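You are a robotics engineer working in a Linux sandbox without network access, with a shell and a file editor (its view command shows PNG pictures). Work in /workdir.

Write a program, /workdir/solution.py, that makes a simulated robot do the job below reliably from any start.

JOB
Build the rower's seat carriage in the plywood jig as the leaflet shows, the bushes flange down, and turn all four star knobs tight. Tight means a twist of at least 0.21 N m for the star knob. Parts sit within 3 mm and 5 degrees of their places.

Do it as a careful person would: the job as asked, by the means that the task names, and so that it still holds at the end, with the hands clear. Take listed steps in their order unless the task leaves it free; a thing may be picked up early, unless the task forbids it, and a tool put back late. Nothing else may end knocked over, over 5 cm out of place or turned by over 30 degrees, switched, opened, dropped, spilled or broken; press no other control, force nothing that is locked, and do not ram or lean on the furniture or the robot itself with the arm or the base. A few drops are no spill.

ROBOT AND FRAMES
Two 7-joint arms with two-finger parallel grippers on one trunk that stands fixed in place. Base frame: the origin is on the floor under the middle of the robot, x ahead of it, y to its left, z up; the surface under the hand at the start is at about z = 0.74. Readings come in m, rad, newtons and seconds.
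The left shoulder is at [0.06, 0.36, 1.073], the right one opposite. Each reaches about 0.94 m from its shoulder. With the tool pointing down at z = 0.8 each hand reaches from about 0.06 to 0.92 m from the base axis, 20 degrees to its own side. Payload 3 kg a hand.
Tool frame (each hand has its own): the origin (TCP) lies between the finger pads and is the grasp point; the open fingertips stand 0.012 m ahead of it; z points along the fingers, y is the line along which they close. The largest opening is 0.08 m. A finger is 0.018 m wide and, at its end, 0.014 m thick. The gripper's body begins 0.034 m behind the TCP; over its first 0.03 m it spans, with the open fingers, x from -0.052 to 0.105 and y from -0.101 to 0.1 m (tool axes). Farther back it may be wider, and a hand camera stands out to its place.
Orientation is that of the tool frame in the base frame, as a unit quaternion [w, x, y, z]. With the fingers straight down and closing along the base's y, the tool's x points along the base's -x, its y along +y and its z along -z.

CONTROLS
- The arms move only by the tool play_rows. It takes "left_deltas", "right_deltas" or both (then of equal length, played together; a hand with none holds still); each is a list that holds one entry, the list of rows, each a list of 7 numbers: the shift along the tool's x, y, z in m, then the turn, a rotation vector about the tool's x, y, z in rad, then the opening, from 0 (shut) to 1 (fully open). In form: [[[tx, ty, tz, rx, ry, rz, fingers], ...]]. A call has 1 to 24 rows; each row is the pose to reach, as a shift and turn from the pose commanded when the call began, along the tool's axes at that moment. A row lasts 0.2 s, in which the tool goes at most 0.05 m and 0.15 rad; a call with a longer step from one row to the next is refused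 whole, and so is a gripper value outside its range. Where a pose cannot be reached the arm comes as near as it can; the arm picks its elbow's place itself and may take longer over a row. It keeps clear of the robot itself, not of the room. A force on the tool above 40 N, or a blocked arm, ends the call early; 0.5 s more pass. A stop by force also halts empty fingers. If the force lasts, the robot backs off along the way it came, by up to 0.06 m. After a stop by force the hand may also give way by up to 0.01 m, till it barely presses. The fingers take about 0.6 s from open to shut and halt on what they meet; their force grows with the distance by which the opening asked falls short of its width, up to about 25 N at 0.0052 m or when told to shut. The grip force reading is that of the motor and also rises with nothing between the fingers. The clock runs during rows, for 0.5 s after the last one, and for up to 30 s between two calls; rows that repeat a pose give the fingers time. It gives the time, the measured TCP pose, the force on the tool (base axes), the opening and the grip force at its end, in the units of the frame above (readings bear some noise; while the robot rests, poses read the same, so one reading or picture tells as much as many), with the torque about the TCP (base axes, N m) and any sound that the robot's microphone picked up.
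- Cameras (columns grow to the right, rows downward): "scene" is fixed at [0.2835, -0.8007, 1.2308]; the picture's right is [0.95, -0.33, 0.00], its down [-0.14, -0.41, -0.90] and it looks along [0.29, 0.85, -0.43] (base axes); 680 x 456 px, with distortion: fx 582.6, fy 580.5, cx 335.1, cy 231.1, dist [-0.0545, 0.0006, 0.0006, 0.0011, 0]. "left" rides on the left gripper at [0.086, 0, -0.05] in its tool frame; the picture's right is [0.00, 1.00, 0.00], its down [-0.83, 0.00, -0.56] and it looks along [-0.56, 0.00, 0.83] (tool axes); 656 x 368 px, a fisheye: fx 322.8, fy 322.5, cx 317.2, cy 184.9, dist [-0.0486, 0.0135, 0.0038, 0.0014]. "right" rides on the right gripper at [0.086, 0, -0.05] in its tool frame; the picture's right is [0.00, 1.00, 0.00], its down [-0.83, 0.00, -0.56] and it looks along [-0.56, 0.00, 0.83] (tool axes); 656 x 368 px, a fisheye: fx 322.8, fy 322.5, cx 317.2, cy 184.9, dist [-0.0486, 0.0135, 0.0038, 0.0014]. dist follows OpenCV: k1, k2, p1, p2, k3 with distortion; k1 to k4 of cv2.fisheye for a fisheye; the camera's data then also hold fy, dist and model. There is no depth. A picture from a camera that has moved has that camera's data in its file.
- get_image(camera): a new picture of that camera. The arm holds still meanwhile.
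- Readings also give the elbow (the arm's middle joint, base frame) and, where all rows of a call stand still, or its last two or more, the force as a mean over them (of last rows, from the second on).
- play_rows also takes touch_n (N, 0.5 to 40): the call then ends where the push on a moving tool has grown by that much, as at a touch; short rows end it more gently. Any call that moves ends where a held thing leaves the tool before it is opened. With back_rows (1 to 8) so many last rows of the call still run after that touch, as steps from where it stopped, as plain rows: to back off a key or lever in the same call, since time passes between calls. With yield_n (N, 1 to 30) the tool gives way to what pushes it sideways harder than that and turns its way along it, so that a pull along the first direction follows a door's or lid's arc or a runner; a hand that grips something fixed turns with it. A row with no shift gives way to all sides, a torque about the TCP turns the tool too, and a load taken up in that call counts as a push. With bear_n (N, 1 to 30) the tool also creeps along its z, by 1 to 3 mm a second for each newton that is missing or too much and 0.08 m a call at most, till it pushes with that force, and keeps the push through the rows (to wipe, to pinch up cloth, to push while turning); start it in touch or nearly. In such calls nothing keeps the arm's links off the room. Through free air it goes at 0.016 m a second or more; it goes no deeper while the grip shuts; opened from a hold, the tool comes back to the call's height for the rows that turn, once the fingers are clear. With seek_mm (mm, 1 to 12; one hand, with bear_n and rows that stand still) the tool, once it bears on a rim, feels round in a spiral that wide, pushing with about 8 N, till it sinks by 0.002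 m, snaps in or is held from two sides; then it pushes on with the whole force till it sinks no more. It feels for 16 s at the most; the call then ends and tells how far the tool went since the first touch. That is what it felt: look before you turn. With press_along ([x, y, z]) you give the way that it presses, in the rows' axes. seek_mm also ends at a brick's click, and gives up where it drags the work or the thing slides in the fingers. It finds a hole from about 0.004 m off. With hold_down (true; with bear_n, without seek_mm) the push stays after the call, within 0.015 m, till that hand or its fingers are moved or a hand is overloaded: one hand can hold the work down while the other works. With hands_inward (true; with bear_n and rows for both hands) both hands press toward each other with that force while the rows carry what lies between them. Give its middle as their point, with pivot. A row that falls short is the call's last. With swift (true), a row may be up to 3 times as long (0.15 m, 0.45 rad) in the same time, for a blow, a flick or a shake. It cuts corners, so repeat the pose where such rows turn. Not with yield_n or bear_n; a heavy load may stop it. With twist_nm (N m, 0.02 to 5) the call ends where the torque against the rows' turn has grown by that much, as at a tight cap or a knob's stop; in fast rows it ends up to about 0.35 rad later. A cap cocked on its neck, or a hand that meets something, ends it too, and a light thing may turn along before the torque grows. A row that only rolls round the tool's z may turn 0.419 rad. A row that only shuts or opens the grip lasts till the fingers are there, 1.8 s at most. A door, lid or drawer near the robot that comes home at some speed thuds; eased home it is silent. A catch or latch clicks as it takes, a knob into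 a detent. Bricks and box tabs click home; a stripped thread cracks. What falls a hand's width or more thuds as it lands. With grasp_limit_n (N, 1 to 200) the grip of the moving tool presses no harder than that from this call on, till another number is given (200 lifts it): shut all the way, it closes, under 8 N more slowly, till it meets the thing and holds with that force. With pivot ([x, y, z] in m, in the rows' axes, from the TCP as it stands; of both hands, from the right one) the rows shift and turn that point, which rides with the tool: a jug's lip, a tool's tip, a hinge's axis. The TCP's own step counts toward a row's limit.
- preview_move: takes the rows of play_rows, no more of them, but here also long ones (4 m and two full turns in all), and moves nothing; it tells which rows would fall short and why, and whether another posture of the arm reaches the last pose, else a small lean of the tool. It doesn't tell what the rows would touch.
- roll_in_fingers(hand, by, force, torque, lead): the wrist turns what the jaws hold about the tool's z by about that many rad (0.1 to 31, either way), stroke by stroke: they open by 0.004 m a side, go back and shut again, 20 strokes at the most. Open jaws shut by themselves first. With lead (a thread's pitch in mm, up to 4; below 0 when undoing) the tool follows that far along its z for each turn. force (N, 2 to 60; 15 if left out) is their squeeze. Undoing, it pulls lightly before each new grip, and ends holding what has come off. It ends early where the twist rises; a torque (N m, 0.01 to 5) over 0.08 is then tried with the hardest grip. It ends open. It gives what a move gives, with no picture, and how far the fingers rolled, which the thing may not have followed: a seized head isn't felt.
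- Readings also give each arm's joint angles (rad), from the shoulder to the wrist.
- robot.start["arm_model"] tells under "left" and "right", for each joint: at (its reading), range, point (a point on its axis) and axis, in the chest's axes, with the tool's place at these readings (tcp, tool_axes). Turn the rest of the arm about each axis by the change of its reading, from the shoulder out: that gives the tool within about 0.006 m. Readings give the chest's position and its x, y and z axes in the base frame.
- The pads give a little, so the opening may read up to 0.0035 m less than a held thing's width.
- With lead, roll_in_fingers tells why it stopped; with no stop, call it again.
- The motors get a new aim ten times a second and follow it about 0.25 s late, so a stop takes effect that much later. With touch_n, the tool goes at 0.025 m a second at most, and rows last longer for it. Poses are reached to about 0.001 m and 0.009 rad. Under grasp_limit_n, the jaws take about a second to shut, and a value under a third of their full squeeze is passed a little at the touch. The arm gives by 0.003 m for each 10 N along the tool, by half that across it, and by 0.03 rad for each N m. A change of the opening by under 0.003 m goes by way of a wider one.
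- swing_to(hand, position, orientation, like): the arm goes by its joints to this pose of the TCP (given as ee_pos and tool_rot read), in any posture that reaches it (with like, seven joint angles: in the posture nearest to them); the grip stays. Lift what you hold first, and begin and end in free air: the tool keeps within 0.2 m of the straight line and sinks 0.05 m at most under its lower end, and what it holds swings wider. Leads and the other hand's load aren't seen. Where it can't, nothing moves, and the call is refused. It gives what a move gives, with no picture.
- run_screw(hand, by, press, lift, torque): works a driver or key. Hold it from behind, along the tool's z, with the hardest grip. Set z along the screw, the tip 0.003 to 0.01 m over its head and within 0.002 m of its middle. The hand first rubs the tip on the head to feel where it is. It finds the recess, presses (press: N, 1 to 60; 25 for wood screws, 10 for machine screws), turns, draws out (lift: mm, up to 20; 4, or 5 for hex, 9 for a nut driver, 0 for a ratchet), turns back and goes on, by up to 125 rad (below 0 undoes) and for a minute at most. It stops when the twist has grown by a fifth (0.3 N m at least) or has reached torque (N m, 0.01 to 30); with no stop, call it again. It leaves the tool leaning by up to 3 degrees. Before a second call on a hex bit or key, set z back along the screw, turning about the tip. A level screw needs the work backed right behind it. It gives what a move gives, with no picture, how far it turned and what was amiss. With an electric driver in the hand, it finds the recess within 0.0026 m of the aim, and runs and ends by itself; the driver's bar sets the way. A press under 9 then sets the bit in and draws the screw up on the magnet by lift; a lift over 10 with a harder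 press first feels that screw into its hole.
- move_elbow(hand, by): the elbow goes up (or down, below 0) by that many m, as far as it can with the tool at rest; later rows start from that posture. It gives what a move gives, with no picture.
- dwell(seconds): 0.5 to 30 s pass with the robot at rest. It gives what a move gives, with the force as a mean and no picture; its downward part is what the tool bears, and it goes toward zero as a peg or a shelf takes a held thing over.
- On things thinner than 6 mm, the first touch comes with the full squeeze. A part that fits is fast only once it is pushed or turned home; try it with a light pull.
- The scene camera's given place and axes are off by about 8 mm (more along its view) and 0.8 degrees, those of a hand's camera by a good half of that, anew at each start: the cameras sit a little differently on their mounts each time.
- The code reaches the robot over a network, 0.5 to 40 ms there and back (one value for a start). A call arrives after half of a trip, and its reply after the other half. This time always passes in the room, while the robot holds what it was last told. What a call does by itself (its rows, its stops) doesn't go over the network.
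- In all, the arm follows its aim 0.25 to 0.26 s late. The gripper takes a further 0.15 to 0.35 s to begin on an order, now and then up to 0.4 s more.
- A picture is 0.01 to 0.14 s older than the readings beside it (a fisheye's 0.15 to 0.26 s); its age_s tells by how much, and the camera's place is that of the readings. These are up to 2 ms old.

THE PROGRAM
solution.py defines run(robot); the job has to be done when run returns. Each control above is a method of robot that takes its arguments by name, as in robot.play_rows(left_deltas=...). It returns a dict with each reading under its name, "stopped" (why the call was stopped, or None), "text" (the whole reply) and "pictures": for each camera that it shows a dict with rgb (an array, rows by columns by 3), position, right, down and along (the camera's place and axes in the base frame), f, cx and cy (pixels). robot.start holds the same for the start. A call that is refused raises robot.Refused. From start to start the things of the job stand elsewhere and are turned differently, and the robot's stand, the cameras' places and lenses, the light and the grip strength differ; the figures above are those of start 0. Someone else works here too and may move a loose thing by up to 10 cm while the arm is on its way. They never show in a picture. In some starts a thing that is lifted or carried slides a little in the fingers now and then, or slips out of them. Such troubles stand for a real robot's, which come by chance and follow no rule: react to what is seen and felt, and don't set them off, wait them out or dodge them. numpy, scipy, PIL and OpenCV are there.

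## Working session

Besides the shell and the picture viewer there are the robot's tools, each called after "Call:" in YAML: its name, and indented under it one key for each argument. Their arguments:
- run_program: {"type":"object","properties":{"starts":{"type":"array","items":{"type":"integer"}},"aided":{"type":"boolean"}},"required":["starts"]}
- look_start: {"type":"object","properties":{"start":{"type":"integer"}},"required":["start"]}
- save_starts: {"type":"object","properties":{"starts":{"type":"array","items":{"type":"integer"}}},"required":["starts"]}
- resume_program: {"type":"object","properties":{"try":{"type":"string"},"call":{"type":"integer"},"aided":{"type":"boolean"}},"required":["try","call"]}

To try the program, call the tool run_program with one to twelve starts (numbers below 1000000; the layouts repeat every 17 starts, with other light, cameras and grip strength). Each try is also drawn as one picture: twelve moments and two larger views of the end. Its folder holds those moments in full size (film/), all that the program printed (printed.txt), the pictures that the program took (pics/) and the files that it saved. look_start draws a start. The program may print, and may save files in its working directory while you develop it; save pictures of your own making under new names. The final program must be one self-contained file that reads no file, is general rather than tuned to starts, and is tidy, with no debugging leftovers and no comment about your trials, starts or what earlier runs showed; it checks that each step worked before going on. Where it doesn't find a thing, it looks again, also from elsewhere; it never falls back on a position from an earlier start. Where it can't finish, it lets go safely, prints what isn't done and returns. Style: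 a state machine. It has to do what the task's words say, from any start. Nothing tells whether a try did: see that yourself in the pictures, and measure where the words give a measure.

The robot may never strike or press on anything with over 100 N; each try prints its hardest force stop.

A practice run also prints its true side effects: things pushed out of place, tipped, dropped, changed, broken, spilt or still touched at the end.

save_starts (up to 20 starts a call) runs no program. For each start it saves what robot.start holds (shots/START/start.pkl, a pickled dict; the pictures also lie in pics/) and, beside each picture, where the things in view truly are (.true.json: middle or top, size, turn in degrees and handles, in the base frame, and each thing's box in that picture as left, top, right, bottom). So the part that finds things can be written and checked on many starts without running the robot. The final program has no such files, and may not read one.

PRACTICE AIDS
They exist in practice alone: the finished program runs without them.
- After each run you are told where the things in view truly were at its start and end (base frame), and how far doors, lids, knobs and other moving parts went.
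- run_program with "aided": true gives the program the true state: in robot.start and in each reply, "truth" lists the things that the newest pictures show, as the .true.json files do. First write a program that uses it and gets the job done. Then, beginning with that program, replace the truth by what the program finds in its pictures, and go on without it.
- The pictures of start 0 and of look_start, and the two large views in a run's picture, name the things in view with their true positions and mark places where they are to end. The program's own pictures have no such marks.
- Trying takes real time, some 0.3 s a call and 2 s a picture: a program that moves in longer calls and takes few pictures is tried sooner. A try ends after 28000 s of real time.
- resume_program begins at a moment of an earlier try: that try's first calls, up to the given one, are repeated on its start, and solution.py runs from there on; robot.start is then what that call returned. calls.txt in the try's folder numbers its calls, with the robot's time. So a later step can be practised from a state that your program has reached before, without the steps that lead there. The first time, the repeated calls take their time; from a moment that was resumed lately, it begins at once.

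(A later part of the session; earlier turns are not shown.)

```bash
cd /workdir; cat src/m3*.py src/m4*.py
```

```text
# ---------------------------------------------------------------------------------------------
# Seeing

CAMERA_MOUNT = Pose(np.array([0.086, 0.0, -0.05]), turn(-0.5934 * Y) @ turn(QUARTER * Z))


class Camera:
    """A hand camera: how it sits on its mount, and which colour it gives the grey table."""

    def __init__(self):
        self.error = Pose(np.zeros(3))
        self.greys = []

    def grey(self, rgb):
        if len(self.greys) < 5:
            pixels = rgb[8:280:4, 60:-60:4].reshape(-1, 3)
            brightness = pixels.mean(1)
            plain = np.ptp(pixels, axis=1) < 0.25 * brightness
            plain &= brightness > 0.6 * np.median(brightness)
            self.greys.append(np.median(pixels[plain] if plain.sum() > 100 else pixels, axis=0))
        return np.median(self.greys, axis=0).astype(np.float32)


class View:
    """One picture of a hand camera, with the maps that the matching reads."""

    def __init__(self, picture, camera, tcp, opening):
        self.camera = camera
        axes = np.array([picture["right"], picture["down"], picture["along"]]).T
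        axes = Rotation.from_matrix(axes).as_matrix()
        self.tool = Pose(tcp, axes @ CAMERA_MOUNT.R.T)
        self.hand = Body(hand_shape(round(opening * 1000)), self.tool)
        self.focal = np.array([picture["f"], picture["fy"]])
        self.centre = np.array([picture["cx"], picture["cy"]])
        self.distortion = np.array(picture["dist"])
        rgb = picture["rgb"].astype(np.float32)
        self.colour = cv2.GaussianBlur(rgb / camera.grey(rgb), (0, 0), 0.7)

    @property
    def pose(self):
        return self.tool @ CAMERA_MOUNT @ self.camera.error

    def project(self, points, pose=None):
        local = (pose or self.pose).local(points)
        across = np.hypot(local[..., 0], local[..., 1]) + 1e-12
        angle = np.minimum(np.arctan2(across, local[..., 2]), 1.4)
        square, k = angle * angle, self.distortion
        bent = angle * (1 + square * (k[0] + square * (k[1] + square * (k[2] + square * k[3]))))
        return local[..., :2] * (bent / across)[..., None] * self.focal + self.centre

    def linearise(self, points):
        """Pixels of the points, and how they move with each axis of the base frame."""
        pixels = self.project(points + 1e-4 * np.vstack([np.zeros(3), np.eye(3)])[:, None])
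        return pixels[0], (pixels[1:] - pixels[0]).transpose(1, 2, 0) * 1e4

    @staticmethod
    def read(image, pixels):
        columns = np.clip(pixels[..., 0] + 0.5, 0, image.shape[1] - 1).astype(np.intp)
        rows = np.clip(pixels[..., 1] + 0.5, 0, image.shape[0] - 1).astype(np.intp)
        return image[rows, columns]

    @cached_property
    def usable(self):
        """The pixels inside the lens's circle and off the fingers."""
        mask = np.zeros(self.colour.shape[:2], np.uint8)
        cv2.circle(mask, tuple(map(int, self.centre)), int(1.0 * self.focal[0]), 1, -1)
        for finger in self.hand.shape.solids[:4]:
            pixels = self.project(self.tool.apply(finger.corners)).astype(np.int32)
            cv2.fillConvexPoly(mask, cv2.convexHull(pixels), 0)
        return cv2.erode(mask, np.ones((7, 7), np.uint8), borderValue=0) > 0

    @cached_property
    def grain(self):
        """Each pixel's edge direction as a complex number of twice its angle, 1 long if sharp."""
        dx, dy = (cv2.Sobel(self.colour, -1, a, 1 - a, scale=0.125) for a in (1, 0))
        xx, yy, xy = (cv2.GaussianBlur(product.mean(2), (0, 0), 0.7)
                      for product in (dx * dx, dy * dy, dx * dy))
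        floor = 0.012 ** 2 + 3 * np.median(xx + yy)
        return ((xx - yy + 2j * xy) / (xx + yy + floor) * self.usable).astype(np.complex64)

    @cached_property
    def coarse_grain(self):
        wide = cv2.GaussianBlur(self.grain.real, (0, 0), 3) + 1j * cv2.GaussianBlur(self.grain.imag, (0, 0), 3)
        return wide / np.maximum(np.abs(wide), 0.4)

    @cached_property
    def paints(self):
        """Each pixel's paints, as bits."""
        red, green, blue = np.moveaxis(self.colour + 0.03, 2, 0)
        level = (red + green + blue) / 3
        is_red = (red > 1.7 * green) & (red > 1.5 * blue)
        is_blue = (blue > 1.7 * red) & (blue > 0.25)
        black = (level < 0.66) & (red < 1.35 * blue) & (blue < 1.6 * red)
        wood = (red > 1.5 * blue) & ~is_red
        pale = (level > 0.3) & ~(is_red | is_blue)
        near_edge = cv2.dilate((np.abs(self.grain) > 0.5).astype(np.uint8), np.ones((17, 17), np.uint8)) > 0
        grey = pale & ~wood
        return (RED * is_red + BLUE * is_blue + BLACK * black + WOOD * wood + PALE * pale + GREY * grey
                + NEAR_EDGE * near_edge + BARE * (grey & ~near_edge)).astype(np.uint8)

    def painted(self, points, paints):
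        """Which points are in view, and which of those show their paint."""
        pixels = self.project(points)
        shown = self.read(self.usable, pixels)
        return shown, shown & (self.read(self.paints, pixels) & paints == paints)

    def hidden(self, points, bodies):
        """Which points lie behind one of the bodies."""
        eye = self.pose.p
        hidden = np.zeros(len(points), bool)
        rays = unit(points - eye)
        for body in bodies:
            offset = body.middle - eye
            near = np.flatnonzero(offset @ offset - (rays @ offset) ** 2 < (body.shape.radius + 0.002) ** 2)
            if len(near):
                hidden[near] |= body.shape.hides(body.pose.local(points[near]), body.pose.local(eye), 0.0005)
        return hidden

    def outline(self, body, others=()):
        """The body's edges as this view should show them, or None if too little shows."""
        points, tangents, weights = body.shape.edges_seen(body.pose.local(self.pose.p))
        points, tangents = body.pose.apply(points), tangents @ body.pose.R.T
        pixels, slopes = self.linearise(points)
        along = np.einsum("nij,nj->ni", slopes, tangents)
        weights = weights * np.linalg.norm(along, axis=1) / np.linalg.norm(slopes, axis=(1, 2))
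        shown = self.read(self.usable, pixels) & ~self.hidden(points, others)
        share = weights[shown].sum() / (weights.sum() + 1e-9)
        if share < 0.3:
            return None
        return Outline(points[shown], pixels[shown], slopes[shown], unit(along[shown, ::-1] * [1, -1]),
                       weights[shown] / weights[shown].sum(), share)

    def edge_offsets(self, outline, reach):
        """For each point of an outline, the way in pixels to the edge across it, and its strength."""
        steps = np.arange(-reach - 1, reach + 1.1, 0.5)
        pixels = (outline.pixels[:, None] + steps[:, None] * outline.normals[:, None]).astype(np.float32)
        profile = cv2.remap(self.colour, pixels[..., 0], pixels[..., 1], cv2.INTER_LINEAR)
        slope = np.sqrt(((profile[:, 2:] - profile[:, :-2]) ** 2).mean(2))
        before, here, after = slope[:, :-2], slope[:, 1:-1], slope[:, 2:]
        strength = here ** 2 / (here ** 2 + 0.02 ** 2) * ((here >= before) & (here > after))
        best = (strength * here ** 0.3 * np.exp(-0.5 * (steps[2:-2] / (0.7 * reach)) ** 2)).argmax(1)
        before, here, after, strength = (a[np.arange(len(best)), best] for a in (before, here, after, strength))
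        fraction = np.clip((before - after) / (2 * np.minimum(before - 2 * here + after, -1e-9)), -0.5, 0.5)
        return steps[2:-2][best] + 0.5 * fraction, strength


@dataclass
class Outline:
    points: np.ndarray
    pixels: np.ndarray
    slopes: np.ndarray
    normals: np.ndarray
    weights: np.ndarray
    share: float

    def agreement(self, grain, shifts):
        """How well the picture's edges follow the outline, for each shift of the body."""
        pixels = self.pixels + np.einsum("nij,sj->sni", self.slopes, shifts, optimize=True)
        expected = self.weights * (self.normals[:, 0] - 1j * self.normals[:, 1]) ** 2
        return (View.read(grain, pixels) @ expected).real


def paint_share(views, points, paints):
    """The share of the sightings of a set of points (the last axis but one) that show their paint."""
    shown, right = np.sum([view.painted(points, paints) for view in views], axis=(0, -1))
    return right / np.maximum(shown, 1)


def match(thing, views, others=(), shifts=np.zeros((1, 3)), coarse=False):
    """A score up to 1 for the thing at each shift from its pose, by its edges and its paints."""
    total, weight = np.zeros(len(shifts)), 0.0
    points = thing.pose.apply(thing.kind.swatch)
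    for view in views:
        outline = view.outline(thing, others)
        if outline is None:
            continue
        score = outline.agreement(view.coarse_grain if coarse else view.grain, shifts)
        if len(shifts) == 1:
            free = ~view.hidden(points, others)
            shown, right = view.painted(points[free] + shifts, thing.kind.paints[free])
            score = score * min(1, 0.2 + 1.2 * (right.sum() + 0.1) / (shown.sum() + 0.1))
        total += outline.share ** 2 * score
        weight += outline.share ** 2
    return total / max(weight, 0.4)


def fit(body, views, freedom, others=(), reaches=(5, 3, 2, 1.5), axes=np.eye(3), camera=None):
    """Moves the body, and the camera on its mount if given, till the edges meet the pictures'.

    The freedom is how far the body is expected to be off: three shifts and three turns about its
    middle, along the axes.
    """
    stiffness = np.diag(1 / np.r_[freedom, np.repeat([0.005, 0.01], 3) if camera else np.full(6, 1e-9)] ** 2)
    moved = np.zeros(12)
    for reach in reaches:
        rows, offsets, weights = [], [], []
        for view in views:
            outline = view.outline(body, others)
            if outline is None:
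                continue
            offset, strength = view.edge_offsets(outline, reach)
            pull = np.einsum("ni,nij->nj", outline.normals, outline.slopes)
            eye = view.pose
            rows.append(np.hstack([pull @ axes, np.cross(outline.points - body.middle, pull) @ axes,
                                   -pull @ eye.R, -np.cross(outline.points - eye.p, pull) @ eye.R]))
            offsets.append(offset)
            weights.append(strength * outline.weights * len(offset))
        if not rows:
            return
        rows, offsets, weights = np.vstack(rows), np.concatenate(offsets), np.concatenate(weights)
        step = np.zeros(12)
        for scale in (reach, 0.5 * reach, 0.3 * reach, 0.3 * reach):
            robust = weights / (1 + ((offsets - rows @ step) / scale) ** 2) ** 2
            step = np.linalg.solve(rows.T @ (rows * robust[:, None]) + stiffness,
                                   rows.T @ (robust * offsets) - stiffness @ moved)
        moved += step
        body.pose = body.pose.turned(axes @ step[3:6], body.middle).moved(axes @ step[:3])
        if camera:
            camera.error = camera.error @ Pose(step[6:9], turn(step[9:]))


def best_views(views, points, count):
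    """For each point, the views that show it from nearest by."""
    remoteness = np.full((len(points), len(views)), np.inf)
    for i, view in enumerate(views):
        pixels = view.project(points)
        off_centre = (((pixels - view.centre) / view.focal) ** 2).sum(1)
        distance = np.linalg.norm(view.pose.p - points, axis=1) * (1 + 0.4 * off_centre)
        remoteness[:, i] = np.where(view.read(view.usable, pixels), distance, np.inf)
    return [[views[i] for i in row.argsort()[:count] if row[i] < 0.7] for row in remoteness]
# ---------------------------------------------------------------------------------------------
# What stands where

TILE = 0.03
SURE, LIKELY, FAINT = 0.5, 0.3, 0.15


def tiles(centre, half_x, half_y):
    xs, ys = (np.arange(-half, half + TILE / 2, TILE) for half in (half_x, half_y))
    return np.array([[centre[0] + x, centre[1] + y, TABLE_Z] for x, y in product(xs, ys)])


class Scene:
    """All that has been seen on the table, and the search for what is still missing."""

    def __init__(self):
        self.things = []

    def of_kind(self, kind):
        return [thing for thing in self.things if thing.kind is kind]

    def missing(self, kind):
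        return len(self.of_kind(kind)) < kind.count

    def loose(self, kind):
        return [thing for thing in self.of_kind(kind) if not thing.mounted]

    @property
    def jig(self):
        return next(iter(self.of_kind(JIG)), None)

    def others(self, thing):
        return [other for other in self.things if other is not thing]

    def support(self, spots):
        """The spots, raised to the top of the board or plate on which they lie."""
        spots = spots.copy()
        for thing in self.things:
            if thing.kind in (JIG, PEG_BOARD, PLATE_REST, COVER) \
                    and np.linalg.norm(thing.middle - spots[0]) < 0.25:
                for solid in thing.shape.solids[:2 if thing.kind is JIG else 1]:
                    local = thing.pose.local(spots)
                    local[:, 2] = solid.z1
                    over = solid.distance(local) < 0.001
                    spots[over, 2] = np.maximum(spots[over, 2], thing.pose.apply(local[over])[:, 2])
        return spots

    def guesses(self, kind, rests, area):
        """The best pose for the kind on each tile that shows its paints."""
        steps = np.linspace(-TILE / 2, TILE / 2, 6 if kind.large else 15, endpoint=False)
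        pattern = np.array([[x, y, 0] for x, y in product(steps, repeat=2)])
        spacing = (0.008 if kind.large else 0.005) / kind.shape.radius
        for rest in rests:
            poses = [kind.resting(rest, yaw, np.zeros(3))
                     for yaw in np.linspace(0, rest.period, int(rest.period / spacing) + 1, endpoint=False)]
            swatches = np.array([pose.apply(kind.swatch) for pose in poses])
            for tile, views in area:
                spots = tile + pattern if kind in FIXTURES else self.support(tile + pattern)
                spots = spots[paint_share(views, spots[:, None] + swatches[0, :1], kind.paints[:1]) >= 0.5]
                for other in self.things:
                    if len(spots) and np.linalg.norm(other.middle - tile) < other.shape.radius + TILE:
                        spots = spots[other.distance(spots + swatches[0, 0] + 0.003 * Z) > 0.002]
                if not len(spots):
                    continue
                found = []
                for pose, share in zip(poses, paint_share(views, spots[:, None] + swatches[:, None], kind.paints)):
                    guess, shifts = Thing.of(kind, pose.moved(tile)), spots[share >= 0.75] - tile
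                    if len(shifts):
                        shifts = shifts[match(guess, views[:2], (), shifts, kind.large) > FAINT]
                    if len(shifts):
                        scores = match(guess, views, (), shifts, kind.large)
                        found.append(Thing(kind.shape, guess.pose.moved(shifts[scores.argmax()]), kind, scores.max()))
                if found:
                    yield max(found, key=lambda guess: guess.score)

    def measure(self, thing, views, reaches=(5, 3, 2, 1.5)):
        """Fits the thing to the views and scores it; it counts as level unless plainly tilted."""
        others = self.others(thing)
        views = best_views(views, thing.anchor[None], 6)[0]
        level = thing.kind in FIXTURES or thing.pose.R[2, 2] > 0.99999
        fit(thing, views, [0.004, 0.004, 1e-5, 1e-5, 1e-5, 0.1], others, reaches)
        thing.score = match(thing, views, others)[0]
        if thing.kind in FIXTURES:
            return
        for spin in (0, 0.35, -0.35) if thing.kind is KNOB and not level else (0,):
            free = Thing.of(thing.kind, thing.pose @ Pose(np.zeros(3), turn(spin * Z)))
            fit(free, views, [0.004, 0.004, 0.004, 0.15, 0.15, 0.15], others, reaches)
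            score = match(free, views, others)[0]
            if score > thing.score + 0.07 * level:
                thing.pose, thing.score = free.pose, score

    def add(self, thing):
        """Takes the thing in if one of its kind is missing and its room is free."""
        if self.missing(thing.kind) and all(thing.gap(other) > -0.003 for other in self.things):
            self.things.append(thing)

    def search(self, kind, rests, area, views, least):
        chosen = []
        for guess in sorted(self.guesses(kind, rests, area), key=lambda guess: -guess.score):
            alike = any(np.linalg.norm(guess.middle - other.middle) < 0.008
                        and guess.pose.R[:, 2] @ other.pose.R[:, 2] > 0.95 for other in chosen)
            if not alike and len(chosen) < 4 + 2 * kind.count:
                chosen.append(guess)
        for guess in chosen:
            self.measure(guess, views, (12, 8, 5, 3, 2, 1.5) if kind.large else (4, 3, 2, 1.5))
        for guess in sorted(chosen, key=lambda guess: -guess.score):
            if guess.score > least:
                self.add(guess)

    def find(self, views, spots, doubtful):
        """Searches the tiles for all that is missing, first for what plainly stands upright."""
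        area = [(tile, seen) for tile, seen in zip(spots, best_views(views, spots + 0.02 * Z, 4)) if seen]
        for kind in filter(self.missing, FIXTURES + PARTS):
            self.search(kind, kind.rests[:1], area, views, SURE)
        for thing in doubtful:
            if thing.score > LIKELY:
                self.add(thing)
        for kind in filter(self.missing, PARTS):
            self.search(kind, kind.rests, area, views, LIKELY)
        for thing in doubtful:
            if FAINT < thing.score <= LIKELY:
                self.add(thing)

    def update(self, views, centre, half_x, half_y):
        """Measures the loose things in an area anew, and searches it for those that are gone."""
        doubtful = []
        for thing in list(self.things):
            inside = np.all(np.abs(thing.middle - centre)[:2] < (half_x + 0.03, half_y + 0.03))
            if inside and thing.kind is not JIG and not thing.mounted and self.shown(thing, views):
                self.measure(thing, views)
                if thing.score < SURE:
                    self.things.remove(thing)
                    doubtful.append(thing)
        self.find(views, tiles(centre, half_x, half_y), doubtful)

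    def shown(self, thing, views):
        outlines = [view.outline(thing, self.others(thing)) for view in best_views(views, thing.anchor[None], 6)[0]]
        return sum(outline.share ** 2 for outline in outlines if outline) > 0.6

    def at_slot(self, slot, views):
        """What best fits the views as a part on the slot's stud or dowels, at any height."""
        place = self.jig.pose @ Pose(slot.place)
        shifts = np.outer(np.arange(-0.002, slot.entry, 0.001), Z)
        parts = []
        for yaw in np.arange(0, FULL / 6, 0.15) if slot.kind is KNOB else (0,):
            part = Thing.of(slot.kind, place @ Pose(np.zeros(3), turn(yaw * Z)))
            part.pose = part.pose.moved(shifts[match(part, views, self.things, shifts).argmax()])
            fit(part, views, [0.0003, 0.0003, 0.002, 1e-5, 1e-5, 0.1], self.things)
            part.score = match(part, views, self.things)[0]
            parts.append(part)
        return max(parts, key=lambda part: part.score)
```

```bash
cd /workdir; cat src/m5*.py src/m6*.py
```

```text
# ---------------------------------------------------------------------------------------------
# Arms

class Kinematics:
    """One arm's chain of joints, to tell beforehand what it can reach and where its links go."""

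    STRETCHED = 0.60
    MARGIN = 0.08

    def __init__(self, model, chest, side):
        self.side = side
        self.zero = np.array(model["at"])
        self.axes = unit(np.array(model["axis"])) @ chest.R.T
        self.points = chest.apply(np.array(model["point"]))
        self.tool = chest @ Pose(np.array(model["tcp"]), np.array(model["tool_axes"]).T)
        self.low, self.high = np.array(model["range"]).T + [[self.MARGIN], [-self.MARGIN]]
        self.low[3] = self.STRETCHED

    def forward(self, angles):
        """The tool's pose, and a point on each joint's axis with that axis."""
        R, p = np.eye(3), np.zeros(3)
        points, axes = np.empty((7, 3)), np.empty((7, 3))
        for i, change in enumerate(angles - self.zero):
            points[i], axes[i] = R @ self.points[i] + p, R @ self.axes[i]
            R = R @ turn(self.axes[i] * change)
            p = points[i] - R @ self.points[i]
        return Pose(p, R) @ self.tool, points, axes

    def bearing(self, point):
        return np.arctan2(point[1] - self.points[0, 1], point[0] - self.points[0, 0])

    def yaw_and_lean(self, pose):
        """A tool orientation as a yaw, on the wrist's own branch, and a lean from straight down."""
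        lean = swing(-Z, pose.R[:, 2])
        level = turn(-lean) @ pose.R @ DOWN
        middle = self.bearing(pose.p) + self.side * (self.low[6] + self.high[6]) / 2
        return wrap(np.arctan2(level[1, 0], level[0, 0]), middle), lean

    def within_length(self, pose):
        return np.linalg.norm(pose.backed(0.207).p - self.points[0]) < 0.81

    def solve(self, pose, angles=None):
        """Joint angles for the pose, from given ones or from the elbow-up posture, or None."""
        if not self.within_length(pose):
            return None
        if angles is None:
            bearing = self.bearing(pose.p)
            wrist = self.side * (self.yaw_and_lean(pose)[0] - bearing)
            angles = np.array([-self.side * bearing, 0.3, 0, 1.8, 0, 1.1, wrist])
        for _ in range(25):
            tool, points, axes = self.forward(angles)
            error = np.r_[pose.p - tool.p, 0.3 * cv2.Rodrigues(pose.R @ tool.R.T)[0].ravel()]
            if np.linalg.norm(error) < 0.0005:
                return angles if np.all((self.low < angles) & (angles < self.high)) else None
            jacobian = np.vstack([np.cross(axes, tool.p - points).T, 0.3 * axes.T])
            step = jacobian.T @ np.linalg.solve(jacobian @ jacobian.T + 2e-4 * np.eye(6), error)
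            angles = angles + step * min(1, 0.5 / np.abs(step).max())
        return None

    def links(self, angles):
        """Centres and radii of balls that hold the elbow, the forearm and the wrist."""
        tool, points, _ = self.forward(angles)
        forearm = np.linspace(points[3], points[5], 6)
        wrist = [(points[5] + points[6]) / 2, tool.backed(0.16).p, tool.backed(0.22).p]
        return np.vstack([forearm, wrist]), np.array([0.085] * 5 + [0.075, 0.06, 0.055, 0.06])

    def line(self, start, goal, step=0.04):
        """Evenly spaced poses from the start (left out) to the goal."""
        (yaw0, lean0), (yaw1, lean1) = self.yaw_and_lean(start), self.yaw_and_lean(goal)
        count = int(max(np.linalg.norm(goal.p - start.p) / step,
                        (abs(yaw1 - yaw0) + np.linalg.norm(lean1 - lean0)) / 0.14)) + 1
        return [Pose(start.p + share * (goal.p - start.p),
                     turn(lean0 + share * (lean1 - lean0)) @ tool_down(yaw0 + share * (yaw1 - yaw0)))
                for share in np.arange(1, count + 1) / count]


class Arm:
    """One arm with its gripper and camera. Its load is the held part, posed in the tool's frame."""

    def __init__(self, robot, hand):
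        self.robot, self.hand, self.reply = robot, hand, robot.start
        chest = Pose(np.array(self.reply["chest position"]), np.array(self.reply["chest axes"]).T)
        self.kinematics = Kinematics(self.reply["arm_model"][hand], chest, SIDE[hand])
        self.park = Pose(np.array([0.36, 0.36 * SIDE[hand], 1.05]), DOWN)
        self.camera = Camera()
        self.aim = self.pose
        self.asked = WIDEST
        self.load, self.load_width = None, 0.0

    @property
    def pose(self):
        w, *xyz = self.reply[f"{self.hand}_tool_rot"]
        return Pose(np.array(self.reply[f"{self.hand}_ee_pos"]), Rotation.from_quat([*xyz, w]).as_matrix())

    @property
    def angles(self):
        return np.array(self.reply[f"{self.hand}_joint angles"])

    @property
    def opening(self):
        return self.reply[f"{self.hand}_opening"]

    @property
    def holds_load(self):
        return self.load is not None and abs(self.opening - self.load_width) < 0.0045

    def call(self, control, **arguments):
        """Runs a control, and returns why it stopped if it did."""
        try:
            self.reply = getattr(self.robot, control)(**arguments)
        except self.robot.Refused as refusal:
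            raise Trouble(f"the robot refused {control}: {refusal}") from refusal
        return self.reply["stopped"] or ("out of reach" if "out of reach" in self.reply["text"] else None)

    def play(self, poses, **options):
        """Goes through the poses, and returns why it stopped short if it did."""
        for first in range(0, len(poses), 24):
            steps = [self.aim.inverse() @ pose for pose in poses[first:first + 24]]
            rows = [np.r_[step.p, turn_vector(step.R), self.asked / WIDEST].tolist() for step in steps]
            stop = self.call("play_rows", **{f"{self.hand}_deltas": [rows]}, **options)
            self.aim = self.pose if stop else self.aim @ steps[-1]
            if self.load and not self.holds_load:
                raise Trouble(f"the {self.load.kind.name} left the fingers")
            if stop:
                return stop
        return None

    def move(self, *goals, step=0.04):
        """Goes in straight lines through free air."""
        poses = [pose for start, goal in zip((self.aim, *goals), goals)
                 for pose in self.kinematics.line(start, goal, step)]
        stop = self.play(poses)
        if stop:
            raise Trouble(f"the {self.hand} arm stopped on its way: {stop}")

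    def feel(self, goal, force=4.0):
        """Goes slowly towards the goal until the tool touches something; tells whether it did."""
        return self.play(self.kinematics.line(self.aim, goal, 0.004), touch_n=force) is not None

    def seek(self):
        """Bears down on the load and feels round until it sinks in."""
        self.play([self.aim] * 4, bear_n=6, seek_mm=4, press_along=(-self.aim.R[2]).tolist())
        self.aim = self.pose

    def rest(self):
        self.call("dwell", seconds=0.5)

    def settle(self):
        """Takes out the error with which the joints came to rest."""
        goal = self.aim
        for _ in range(3):
            self.rest()
            error = self.pose.inverse() @ goal
            if np.linalg.norm(error.p) < 0.0005 and np.linalg.norm(turn_vector(error.R)) < 0.006:
                break
            self.aim = goal @ Pose(-0.8 * error.p, turn(-0.8 * turn_vector(error.R)))
            self.move(goal)

    def open_to(self, width):
        self.load, self.asked = None, min(width, WIDEST)
        self.play([self.aim])

    def shut(self):
        self.asked = 0.0
        self.play([self.aim])

    def look(self):
        self.rest()
        picture = self.robot.get_image(camera=self.hand)["pictures"][self.hand]
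        return View(picture, self.camera, self.pose.p, self.opening)
# ---------------------------------------------------------------------------------------------
# Planning

MARGINS = (0.012, 0.005, 0.002)
FINISHED_CARRIAGE = Shape(Solid(PLATE_OUTLINE, 0, 0.078, spacing=0.008),
                          *[Solid(circle(0.016, *at, corners=12), 0.078, 0.1, spacing=0.008) for at in STUDS])


def box(x0, x1, y0, y1, z0, z1):
    return Solid(rectangle(x0, x1, *sorted((y0, y1))), z0, z1, spacing=1.0)


WALLS = Shape(box(0.43, 0.6, -0.8, 0.8, -0.1, 1), box(-0.6, 0.6, 0.625, 0.8, -0.1, 1),
              box(-0.6, 0.6, -0.63, -0.9, -0.1, 0.05))
OTHER_ARM = {hand: Shape(box(-0.1, 0.46, -0.27 * side, -0.5 * side, 1.03, 1.5)) for hand, side in SIDE.items()}


@dataclass
class Grip:
    """Where the fingers shut on a thing, how it then sits in the tool's frame, and its width there."""
    tool: Pose
    load: Thing
    width: float
    back: float

    @property
    def awkwardness(self):
        return self.tool.R[2, 2] + 0.003 * self.tool.R[0, 0] + 20 * self.back

    @property
    def fashion(self):
        """The same for all grips that hold the thing alike."""
        return (*self.load.pose.R.round(1).ravel(), *self.load.pose.p.round(2))


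@dataclass
class Pick:
    """A grip that an arm can make, and the opening with which it has to come."""
    arm: Arm
    thing: Thing
    grip: Grip
    opening: float
    for_mounting: bool


def hand_at(pose, opening):
    return Body(hand_shape(round(min(opening, WIDEST) * 1000)), pose)


def lowest(body):
    return body.pose.apply(body.shape.corners)[:, 2].min()


def carried(load, tool):
    return Thing.of(load.kind, tool @ load.pose)


def clear(body, obstacles, margin):
    return all(body.gap(obstacle, margin) >= margin for obstacle in obstacles)


def grips_on(thing, for_mounting):
    """The grips with level jaws that don't meet the thing's support, the least awkward first."""
    kind, floor, grips = thing.kind, lowest(thing) + 0.002, []
    holds = [hold for hold in kind.holds if hold.mounts or not for_mounting]
    pitches, backs = ((0,), (0,)) if for_mounting else (np.radians(np.arange(-120, 121, 7.5)), (0, 0.004, 0.007))
    spin = np.arctan2(thing.pose.R[2, 1], thing.pose.R[2, 0]) if kind in ROUND else 0.0
    for symmetry, hold in product(kind.symmetries, holds):
        frame = thing.pose @ Pose(np.zeros(3), turn(spin * Z)) @ symmetry
        if abs((frame @ hold.tool).R[2, 1]) > 0.25:
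            continue
        for pitch in pitches:
            deep = frame @ hold.tool @ Pose(np.zeros(3), turn(pitch * Y))
            if deep.R[2, 2] < -0.2:
                least = max(0, floor - lowest(hand_at(deep, hold.width))) / -deep.R[2, 2]
                for back in {max(least, back) for back in backs}:
                    if back < (0.003 if for_mounting else 0.0105):
                        tool = deep.backed(back)
                        grips.append(Grip(tool, Thing.of(kind, tool.inverse() @ frame), hold.width, back))
    return sorted(grips, key=lambda grip: grip.awkwardness)


def standing(load, width, up):
    """The load's pose when it stands on the origin with a direction up, or None if the hand is in the way."""
    level = Thing.of(load.kind, Pose(np.zeros(3), turn(swing(up, Z))))
    pose = level.pose.moved(-level.middle * (1, 1, 0) - lowest(level) * Z)
    return pose if lowest(hand_at(pose @ load.pose.inverse(), width + 0.014)) > 0.0015 else None


def ways_to_stand(kind):
    """Directions to point up, the best first, each with whether the next step must be assured."""
    return [(up, assured) for ups in (kind.stands[:1], kind.stands[1:]) for assured in (True, False) for up in ups]


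def one_of_each_fashion(picks):
    seen = set()
    for pick in picks:
        if (pick.arm, pick.grip.fashion) not in seen:
            seen.add((pick.arm, pick.grip.fashion))
            yield pick


class Planner:
    """Finds grips, places and routes that the arms can reach without touching anything."""

    def __init__(self, scene, arms):
        self.scene, self.arms = scene, arms

    def obstacles(self, arm, without=None):
        room = [Body(WALLS, self.scene.jig.pose)] if self.scene.jig else []
        return self.scene.others(without) + room + [Body(OTHER_ARM[arm.hand], Pose(np.zeros(3)))]

    def reaches(self, arm, poses, angles=None):
        """Whether the arm can go through the poses with its links clear of all that is tall."""
        tall = [body for body in self.obstacles(arm) if body.shape.radius > 0.1]
        for pose in poses:
            angles = arm.kinematics.solve(pose, angles)
            if angles is None:
                return False
            centres, radii = arm.kinematics.links(angles)
            if (centres[:, 2] - radii).min() < TABLE_Z + 0.01 \
                    or any((body.distance(centres) - radii).min() < 0.005 for body in tall):
                return False
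        return True

    def route(self, arm, goal):
        """Waypoints that rise, cross at the lowest safe height and come down at the goal."""
        start, obstacles = arm.aim, self.obstacles(arm)
        opening = arm.opening if arm.load else WIDEST

        def safe(a, b, margin):
            bodies = (body for pose in arm.kinematics.line(a, b, 0.015)
                      for body in [hand_at(pose, opening)] + ([carried(arm.load, pose)] if arm.load else []))
            return all(lowest(body) > TABLE_Z + margin and clear(body, obstacles, margin) for body in bodies)

        for margin, by_way_of, rise in product((0.014, 0.003), (None, (0.55, 0.2), (0.45, 0.3)),
                                               (0, 0.09, 0.12, 0.15, 0.18, 0.22, 0.27)):
            stops = [pose.moved(max(0, TABLE_Z + rise - pose.p[2]) * Z) for pose in (start, goal)]
            if by_way_of:
                via = np.array([by_way_of[0], by_way_of[1] * SIDE[arm.hand], TABLE_Z + max(rise, 0.2)])
                stops[1:1] = [Pose(via, pose.R) for pose in (start, goal)]
            legs = list(zip([start, *stops], [*stops, goal]))
            if all(safe(a, b, margin) for a, b in legs[1:-1]) and safe(*legs[-1], margin / 3) and self.reaches(
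                    arm, [pose for leg in legs for pose in arm.kinematics.line(*leg)], arm.angles):
                return [b for a, b in legs if np.linalg.norm(a.p - b.p) + np.abs(a.R - b.R).max() > 1e-5]
        return None

    def vantages(self, arm, point, yaw, distance=0.23):
        """Tool poses from which the arm's camera has the point before it, the nearest to a yaw first."""
        for away, pitch in product((0, 0.6, -0.6, 1.3, -1.3, 2.2, -2.2), (0.25, 0, -0.3, 0.6)):
            R = tool_down(yaw + away, pitch)
            pose = Pose(point - R @ CAMERA_MOUNT.apply(distance * Z), R)
            if self.reaches(arm, [pose]) and clear(hand_at(pose, WIDEST), self.obstacles(arm), 0.02):
                yield pose

    def picks(self, thing, grips, for_mounting, arms=None, extra=()):
        """The picks that the arms can make of some grips, the roomiest first."""
        arms = arms or sorted(self.arms, key=lambda arm: np.linalg.norm(arm.park.p - thing.middle))
        for margin, arm in product(MARGINS, arms):
            obstacles = [*self.obstacles(arm, thing), *extra]
            for grip in grips:
                tool, opening = grip.tool, grip.width + 0.008 + margin
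                if arm.kinematics.within_length(tool) \
                        and all(clear(hand_at(tool.backed(back), opening), obstacles, margin) for back in (0, 0.025, 0.05)) \
                        and clear(hand_at(tool, opening), [thing], 0.002) \
                        and self.reaches(arm, [tool, tool.backed(0.06), tool.moved(0.06 * Z)]):
                    yield Pick(arm, thing, grip, opening, for_mounting)

    def again(self, pick):
        """The same pick on the thing as it is now known, or None if that no longer works."""
        def change(grip):
            step = grip.tool.inverse() @ pick.grip.tool
            return np.linalg.norm(step.p) + 0.1 * np.linalg.norm(turn_vector(step.R))

        grips = [grip for grip in sorted(grips_on(pick.thing, pick.for_mounting), key=change)[:3] if change(grip) < 0.03]
        picks = (next(self.picks(pick.thing, [grip], pick.for_mounting, [pick.arm]), None) for grip in grips)
        return next(filter(None, picks), None)

    def mounting(self, arm, load, width, slots, favourite=None):
        """A slot and the tool's pose with the load seated in it, or None."""
        slots = sorted(slots, key=lambda slot: (slot is not favourite, -SIDE[arm.hand] * slot.place[1] - slot.place[0]))
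        obstacles = self.obstacles(arm)
        for margin, slot in product(MARGINS[1:], slots):
            seats = [self.scene.jig.pose @ Pose(slot.place) @ symmetry @ load.pose.inverse()
                     for symmetry in load.kind.symmetries]
            for seat in sorted(seats, key=lambda seat: -np.trace(seat.R.T @ tool_down(-0.6 * SIDE[arm.hand]))):
                if seat.R[2, 2] < -0.97 and self.reaches(arm, [seat, seat.moved(0.09 * Z)]) \
                        and clear(hand_at(seat, width + 0.01), obstacles, margin):
                    return slot, seat
        return None

    def direct(self, thing, slots, extra=()):
        """A pick after which the same grip can mount the thing, or None."""
        picks = one_of_each_fashion(self.picks(thing, grips_on(thing, True), True, extra=extra))
        return next((pick for pick in islice(picks, 30)
                     if self.mounting(pick.arm, pick.grip.load, pick.grip.width, slots)), None)

    def free_spots(self, near, without):
        """Spots on the bare table before the robot, away from all else, the handiest first."""
        spots = np.array([[x, y, TABLE_Z] for x, y in product(np.arange(0.42, 0.76, 0.04), np.arange(-0.4, 0.41, 0.04))])
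        room = np.min([thing.distance(spots + 0.01 * Z) for thing in self.scene.others(without)], axis=0)
        spots, room = spots[room > 0.045], room[room > 0.045]
        cost = (np.linalg.norm(spots[:, :2] - (0.52, 0), axis=1) + 0.4 * np.linalg.norm(spots - near, axis=1)
                - 4 * np.minimum(room, 0.12))
        chosen = []
        for spot in spots[cost.argsort()]:
            if all(np.linalg.norm(spot - other) > 0.06 for other in [near * (1, 1, 0) + TABLE_Z * Z, *chosen]):
                chosen.append(spot)
        return chosen[:16]

    def handy(self, thing, slots):
        """Whether the thing can be mounted from where it is or, if it lies, be set upright."""
        if thing.pose.R[2, 2] > 0.99:
            carriage = [Body(FINISHED_CARRIAGE, self.scene.jig.pose)] if thing.kind is KNOB else []
            return self.direct(thing, slots, carriage) is not None
        return any(self.picks(thing, [grip for grip in grips_on(thing, False) if standing(grip.load, grip.width, Z)], False))

    def put_down(self, arm, load, width, up, spots, slots=None, without=None):
        """A tool pose that stands the load on a spot, or None. With slots, it must then be handy for them."""
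        stand = standing(load, width, up)
        obstacles = self.obstacles(arm, without)
        for spot in spots if stand else ():
            poses = [Pose(spot, turn(yaw * Z)) @ stand for yaw in np.arange(16) * FULL / 16]
            trials = 0
            for pose in sorted(poses, key=lambda pose: -np.trace((pose @ load.pose.inverse()).R.T @ arm.aim.R)):
                tool, thing = pose @ load.pose.inverse(), Thing.of(load.kind, pose)
                if trials < (1 if load.kind in ROUND and up is Z else 3) and clear(thing, obstacles, 0.02) \
                        and all(clear(hand_at(tool.backed(back), width + 0.014), obstacles, 0.012) for back in (0, 0.05)) \
                        and self.reaches(arm, [tool, tool.backed(0.05), tool.moved(0.1 * Z)]):
                    trials += 1
                    if slots is None or self.handy(thing, slots):
                        return tool
        return None

    def detour(self, thing, slots):
        """A pick after which the thing can be put down in a better way or place, or None."""
        spots, grips = self.free_spots(thing.middle, thing), grips_on(thing, False)
        for up, assured in ways_to_stand(thing.kind):
            picks = self.picks(thing, [grip for grip in grips if standing(grip.load, grip.width, up)], False)
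            for pick in islice(one_of_each_fashion(picks), 8):
                if self.put_down(pick.arm, pick.grip.load, pick.grip.width, up, spots, slots if assured else None, thing):
                    return pick
        return None
```

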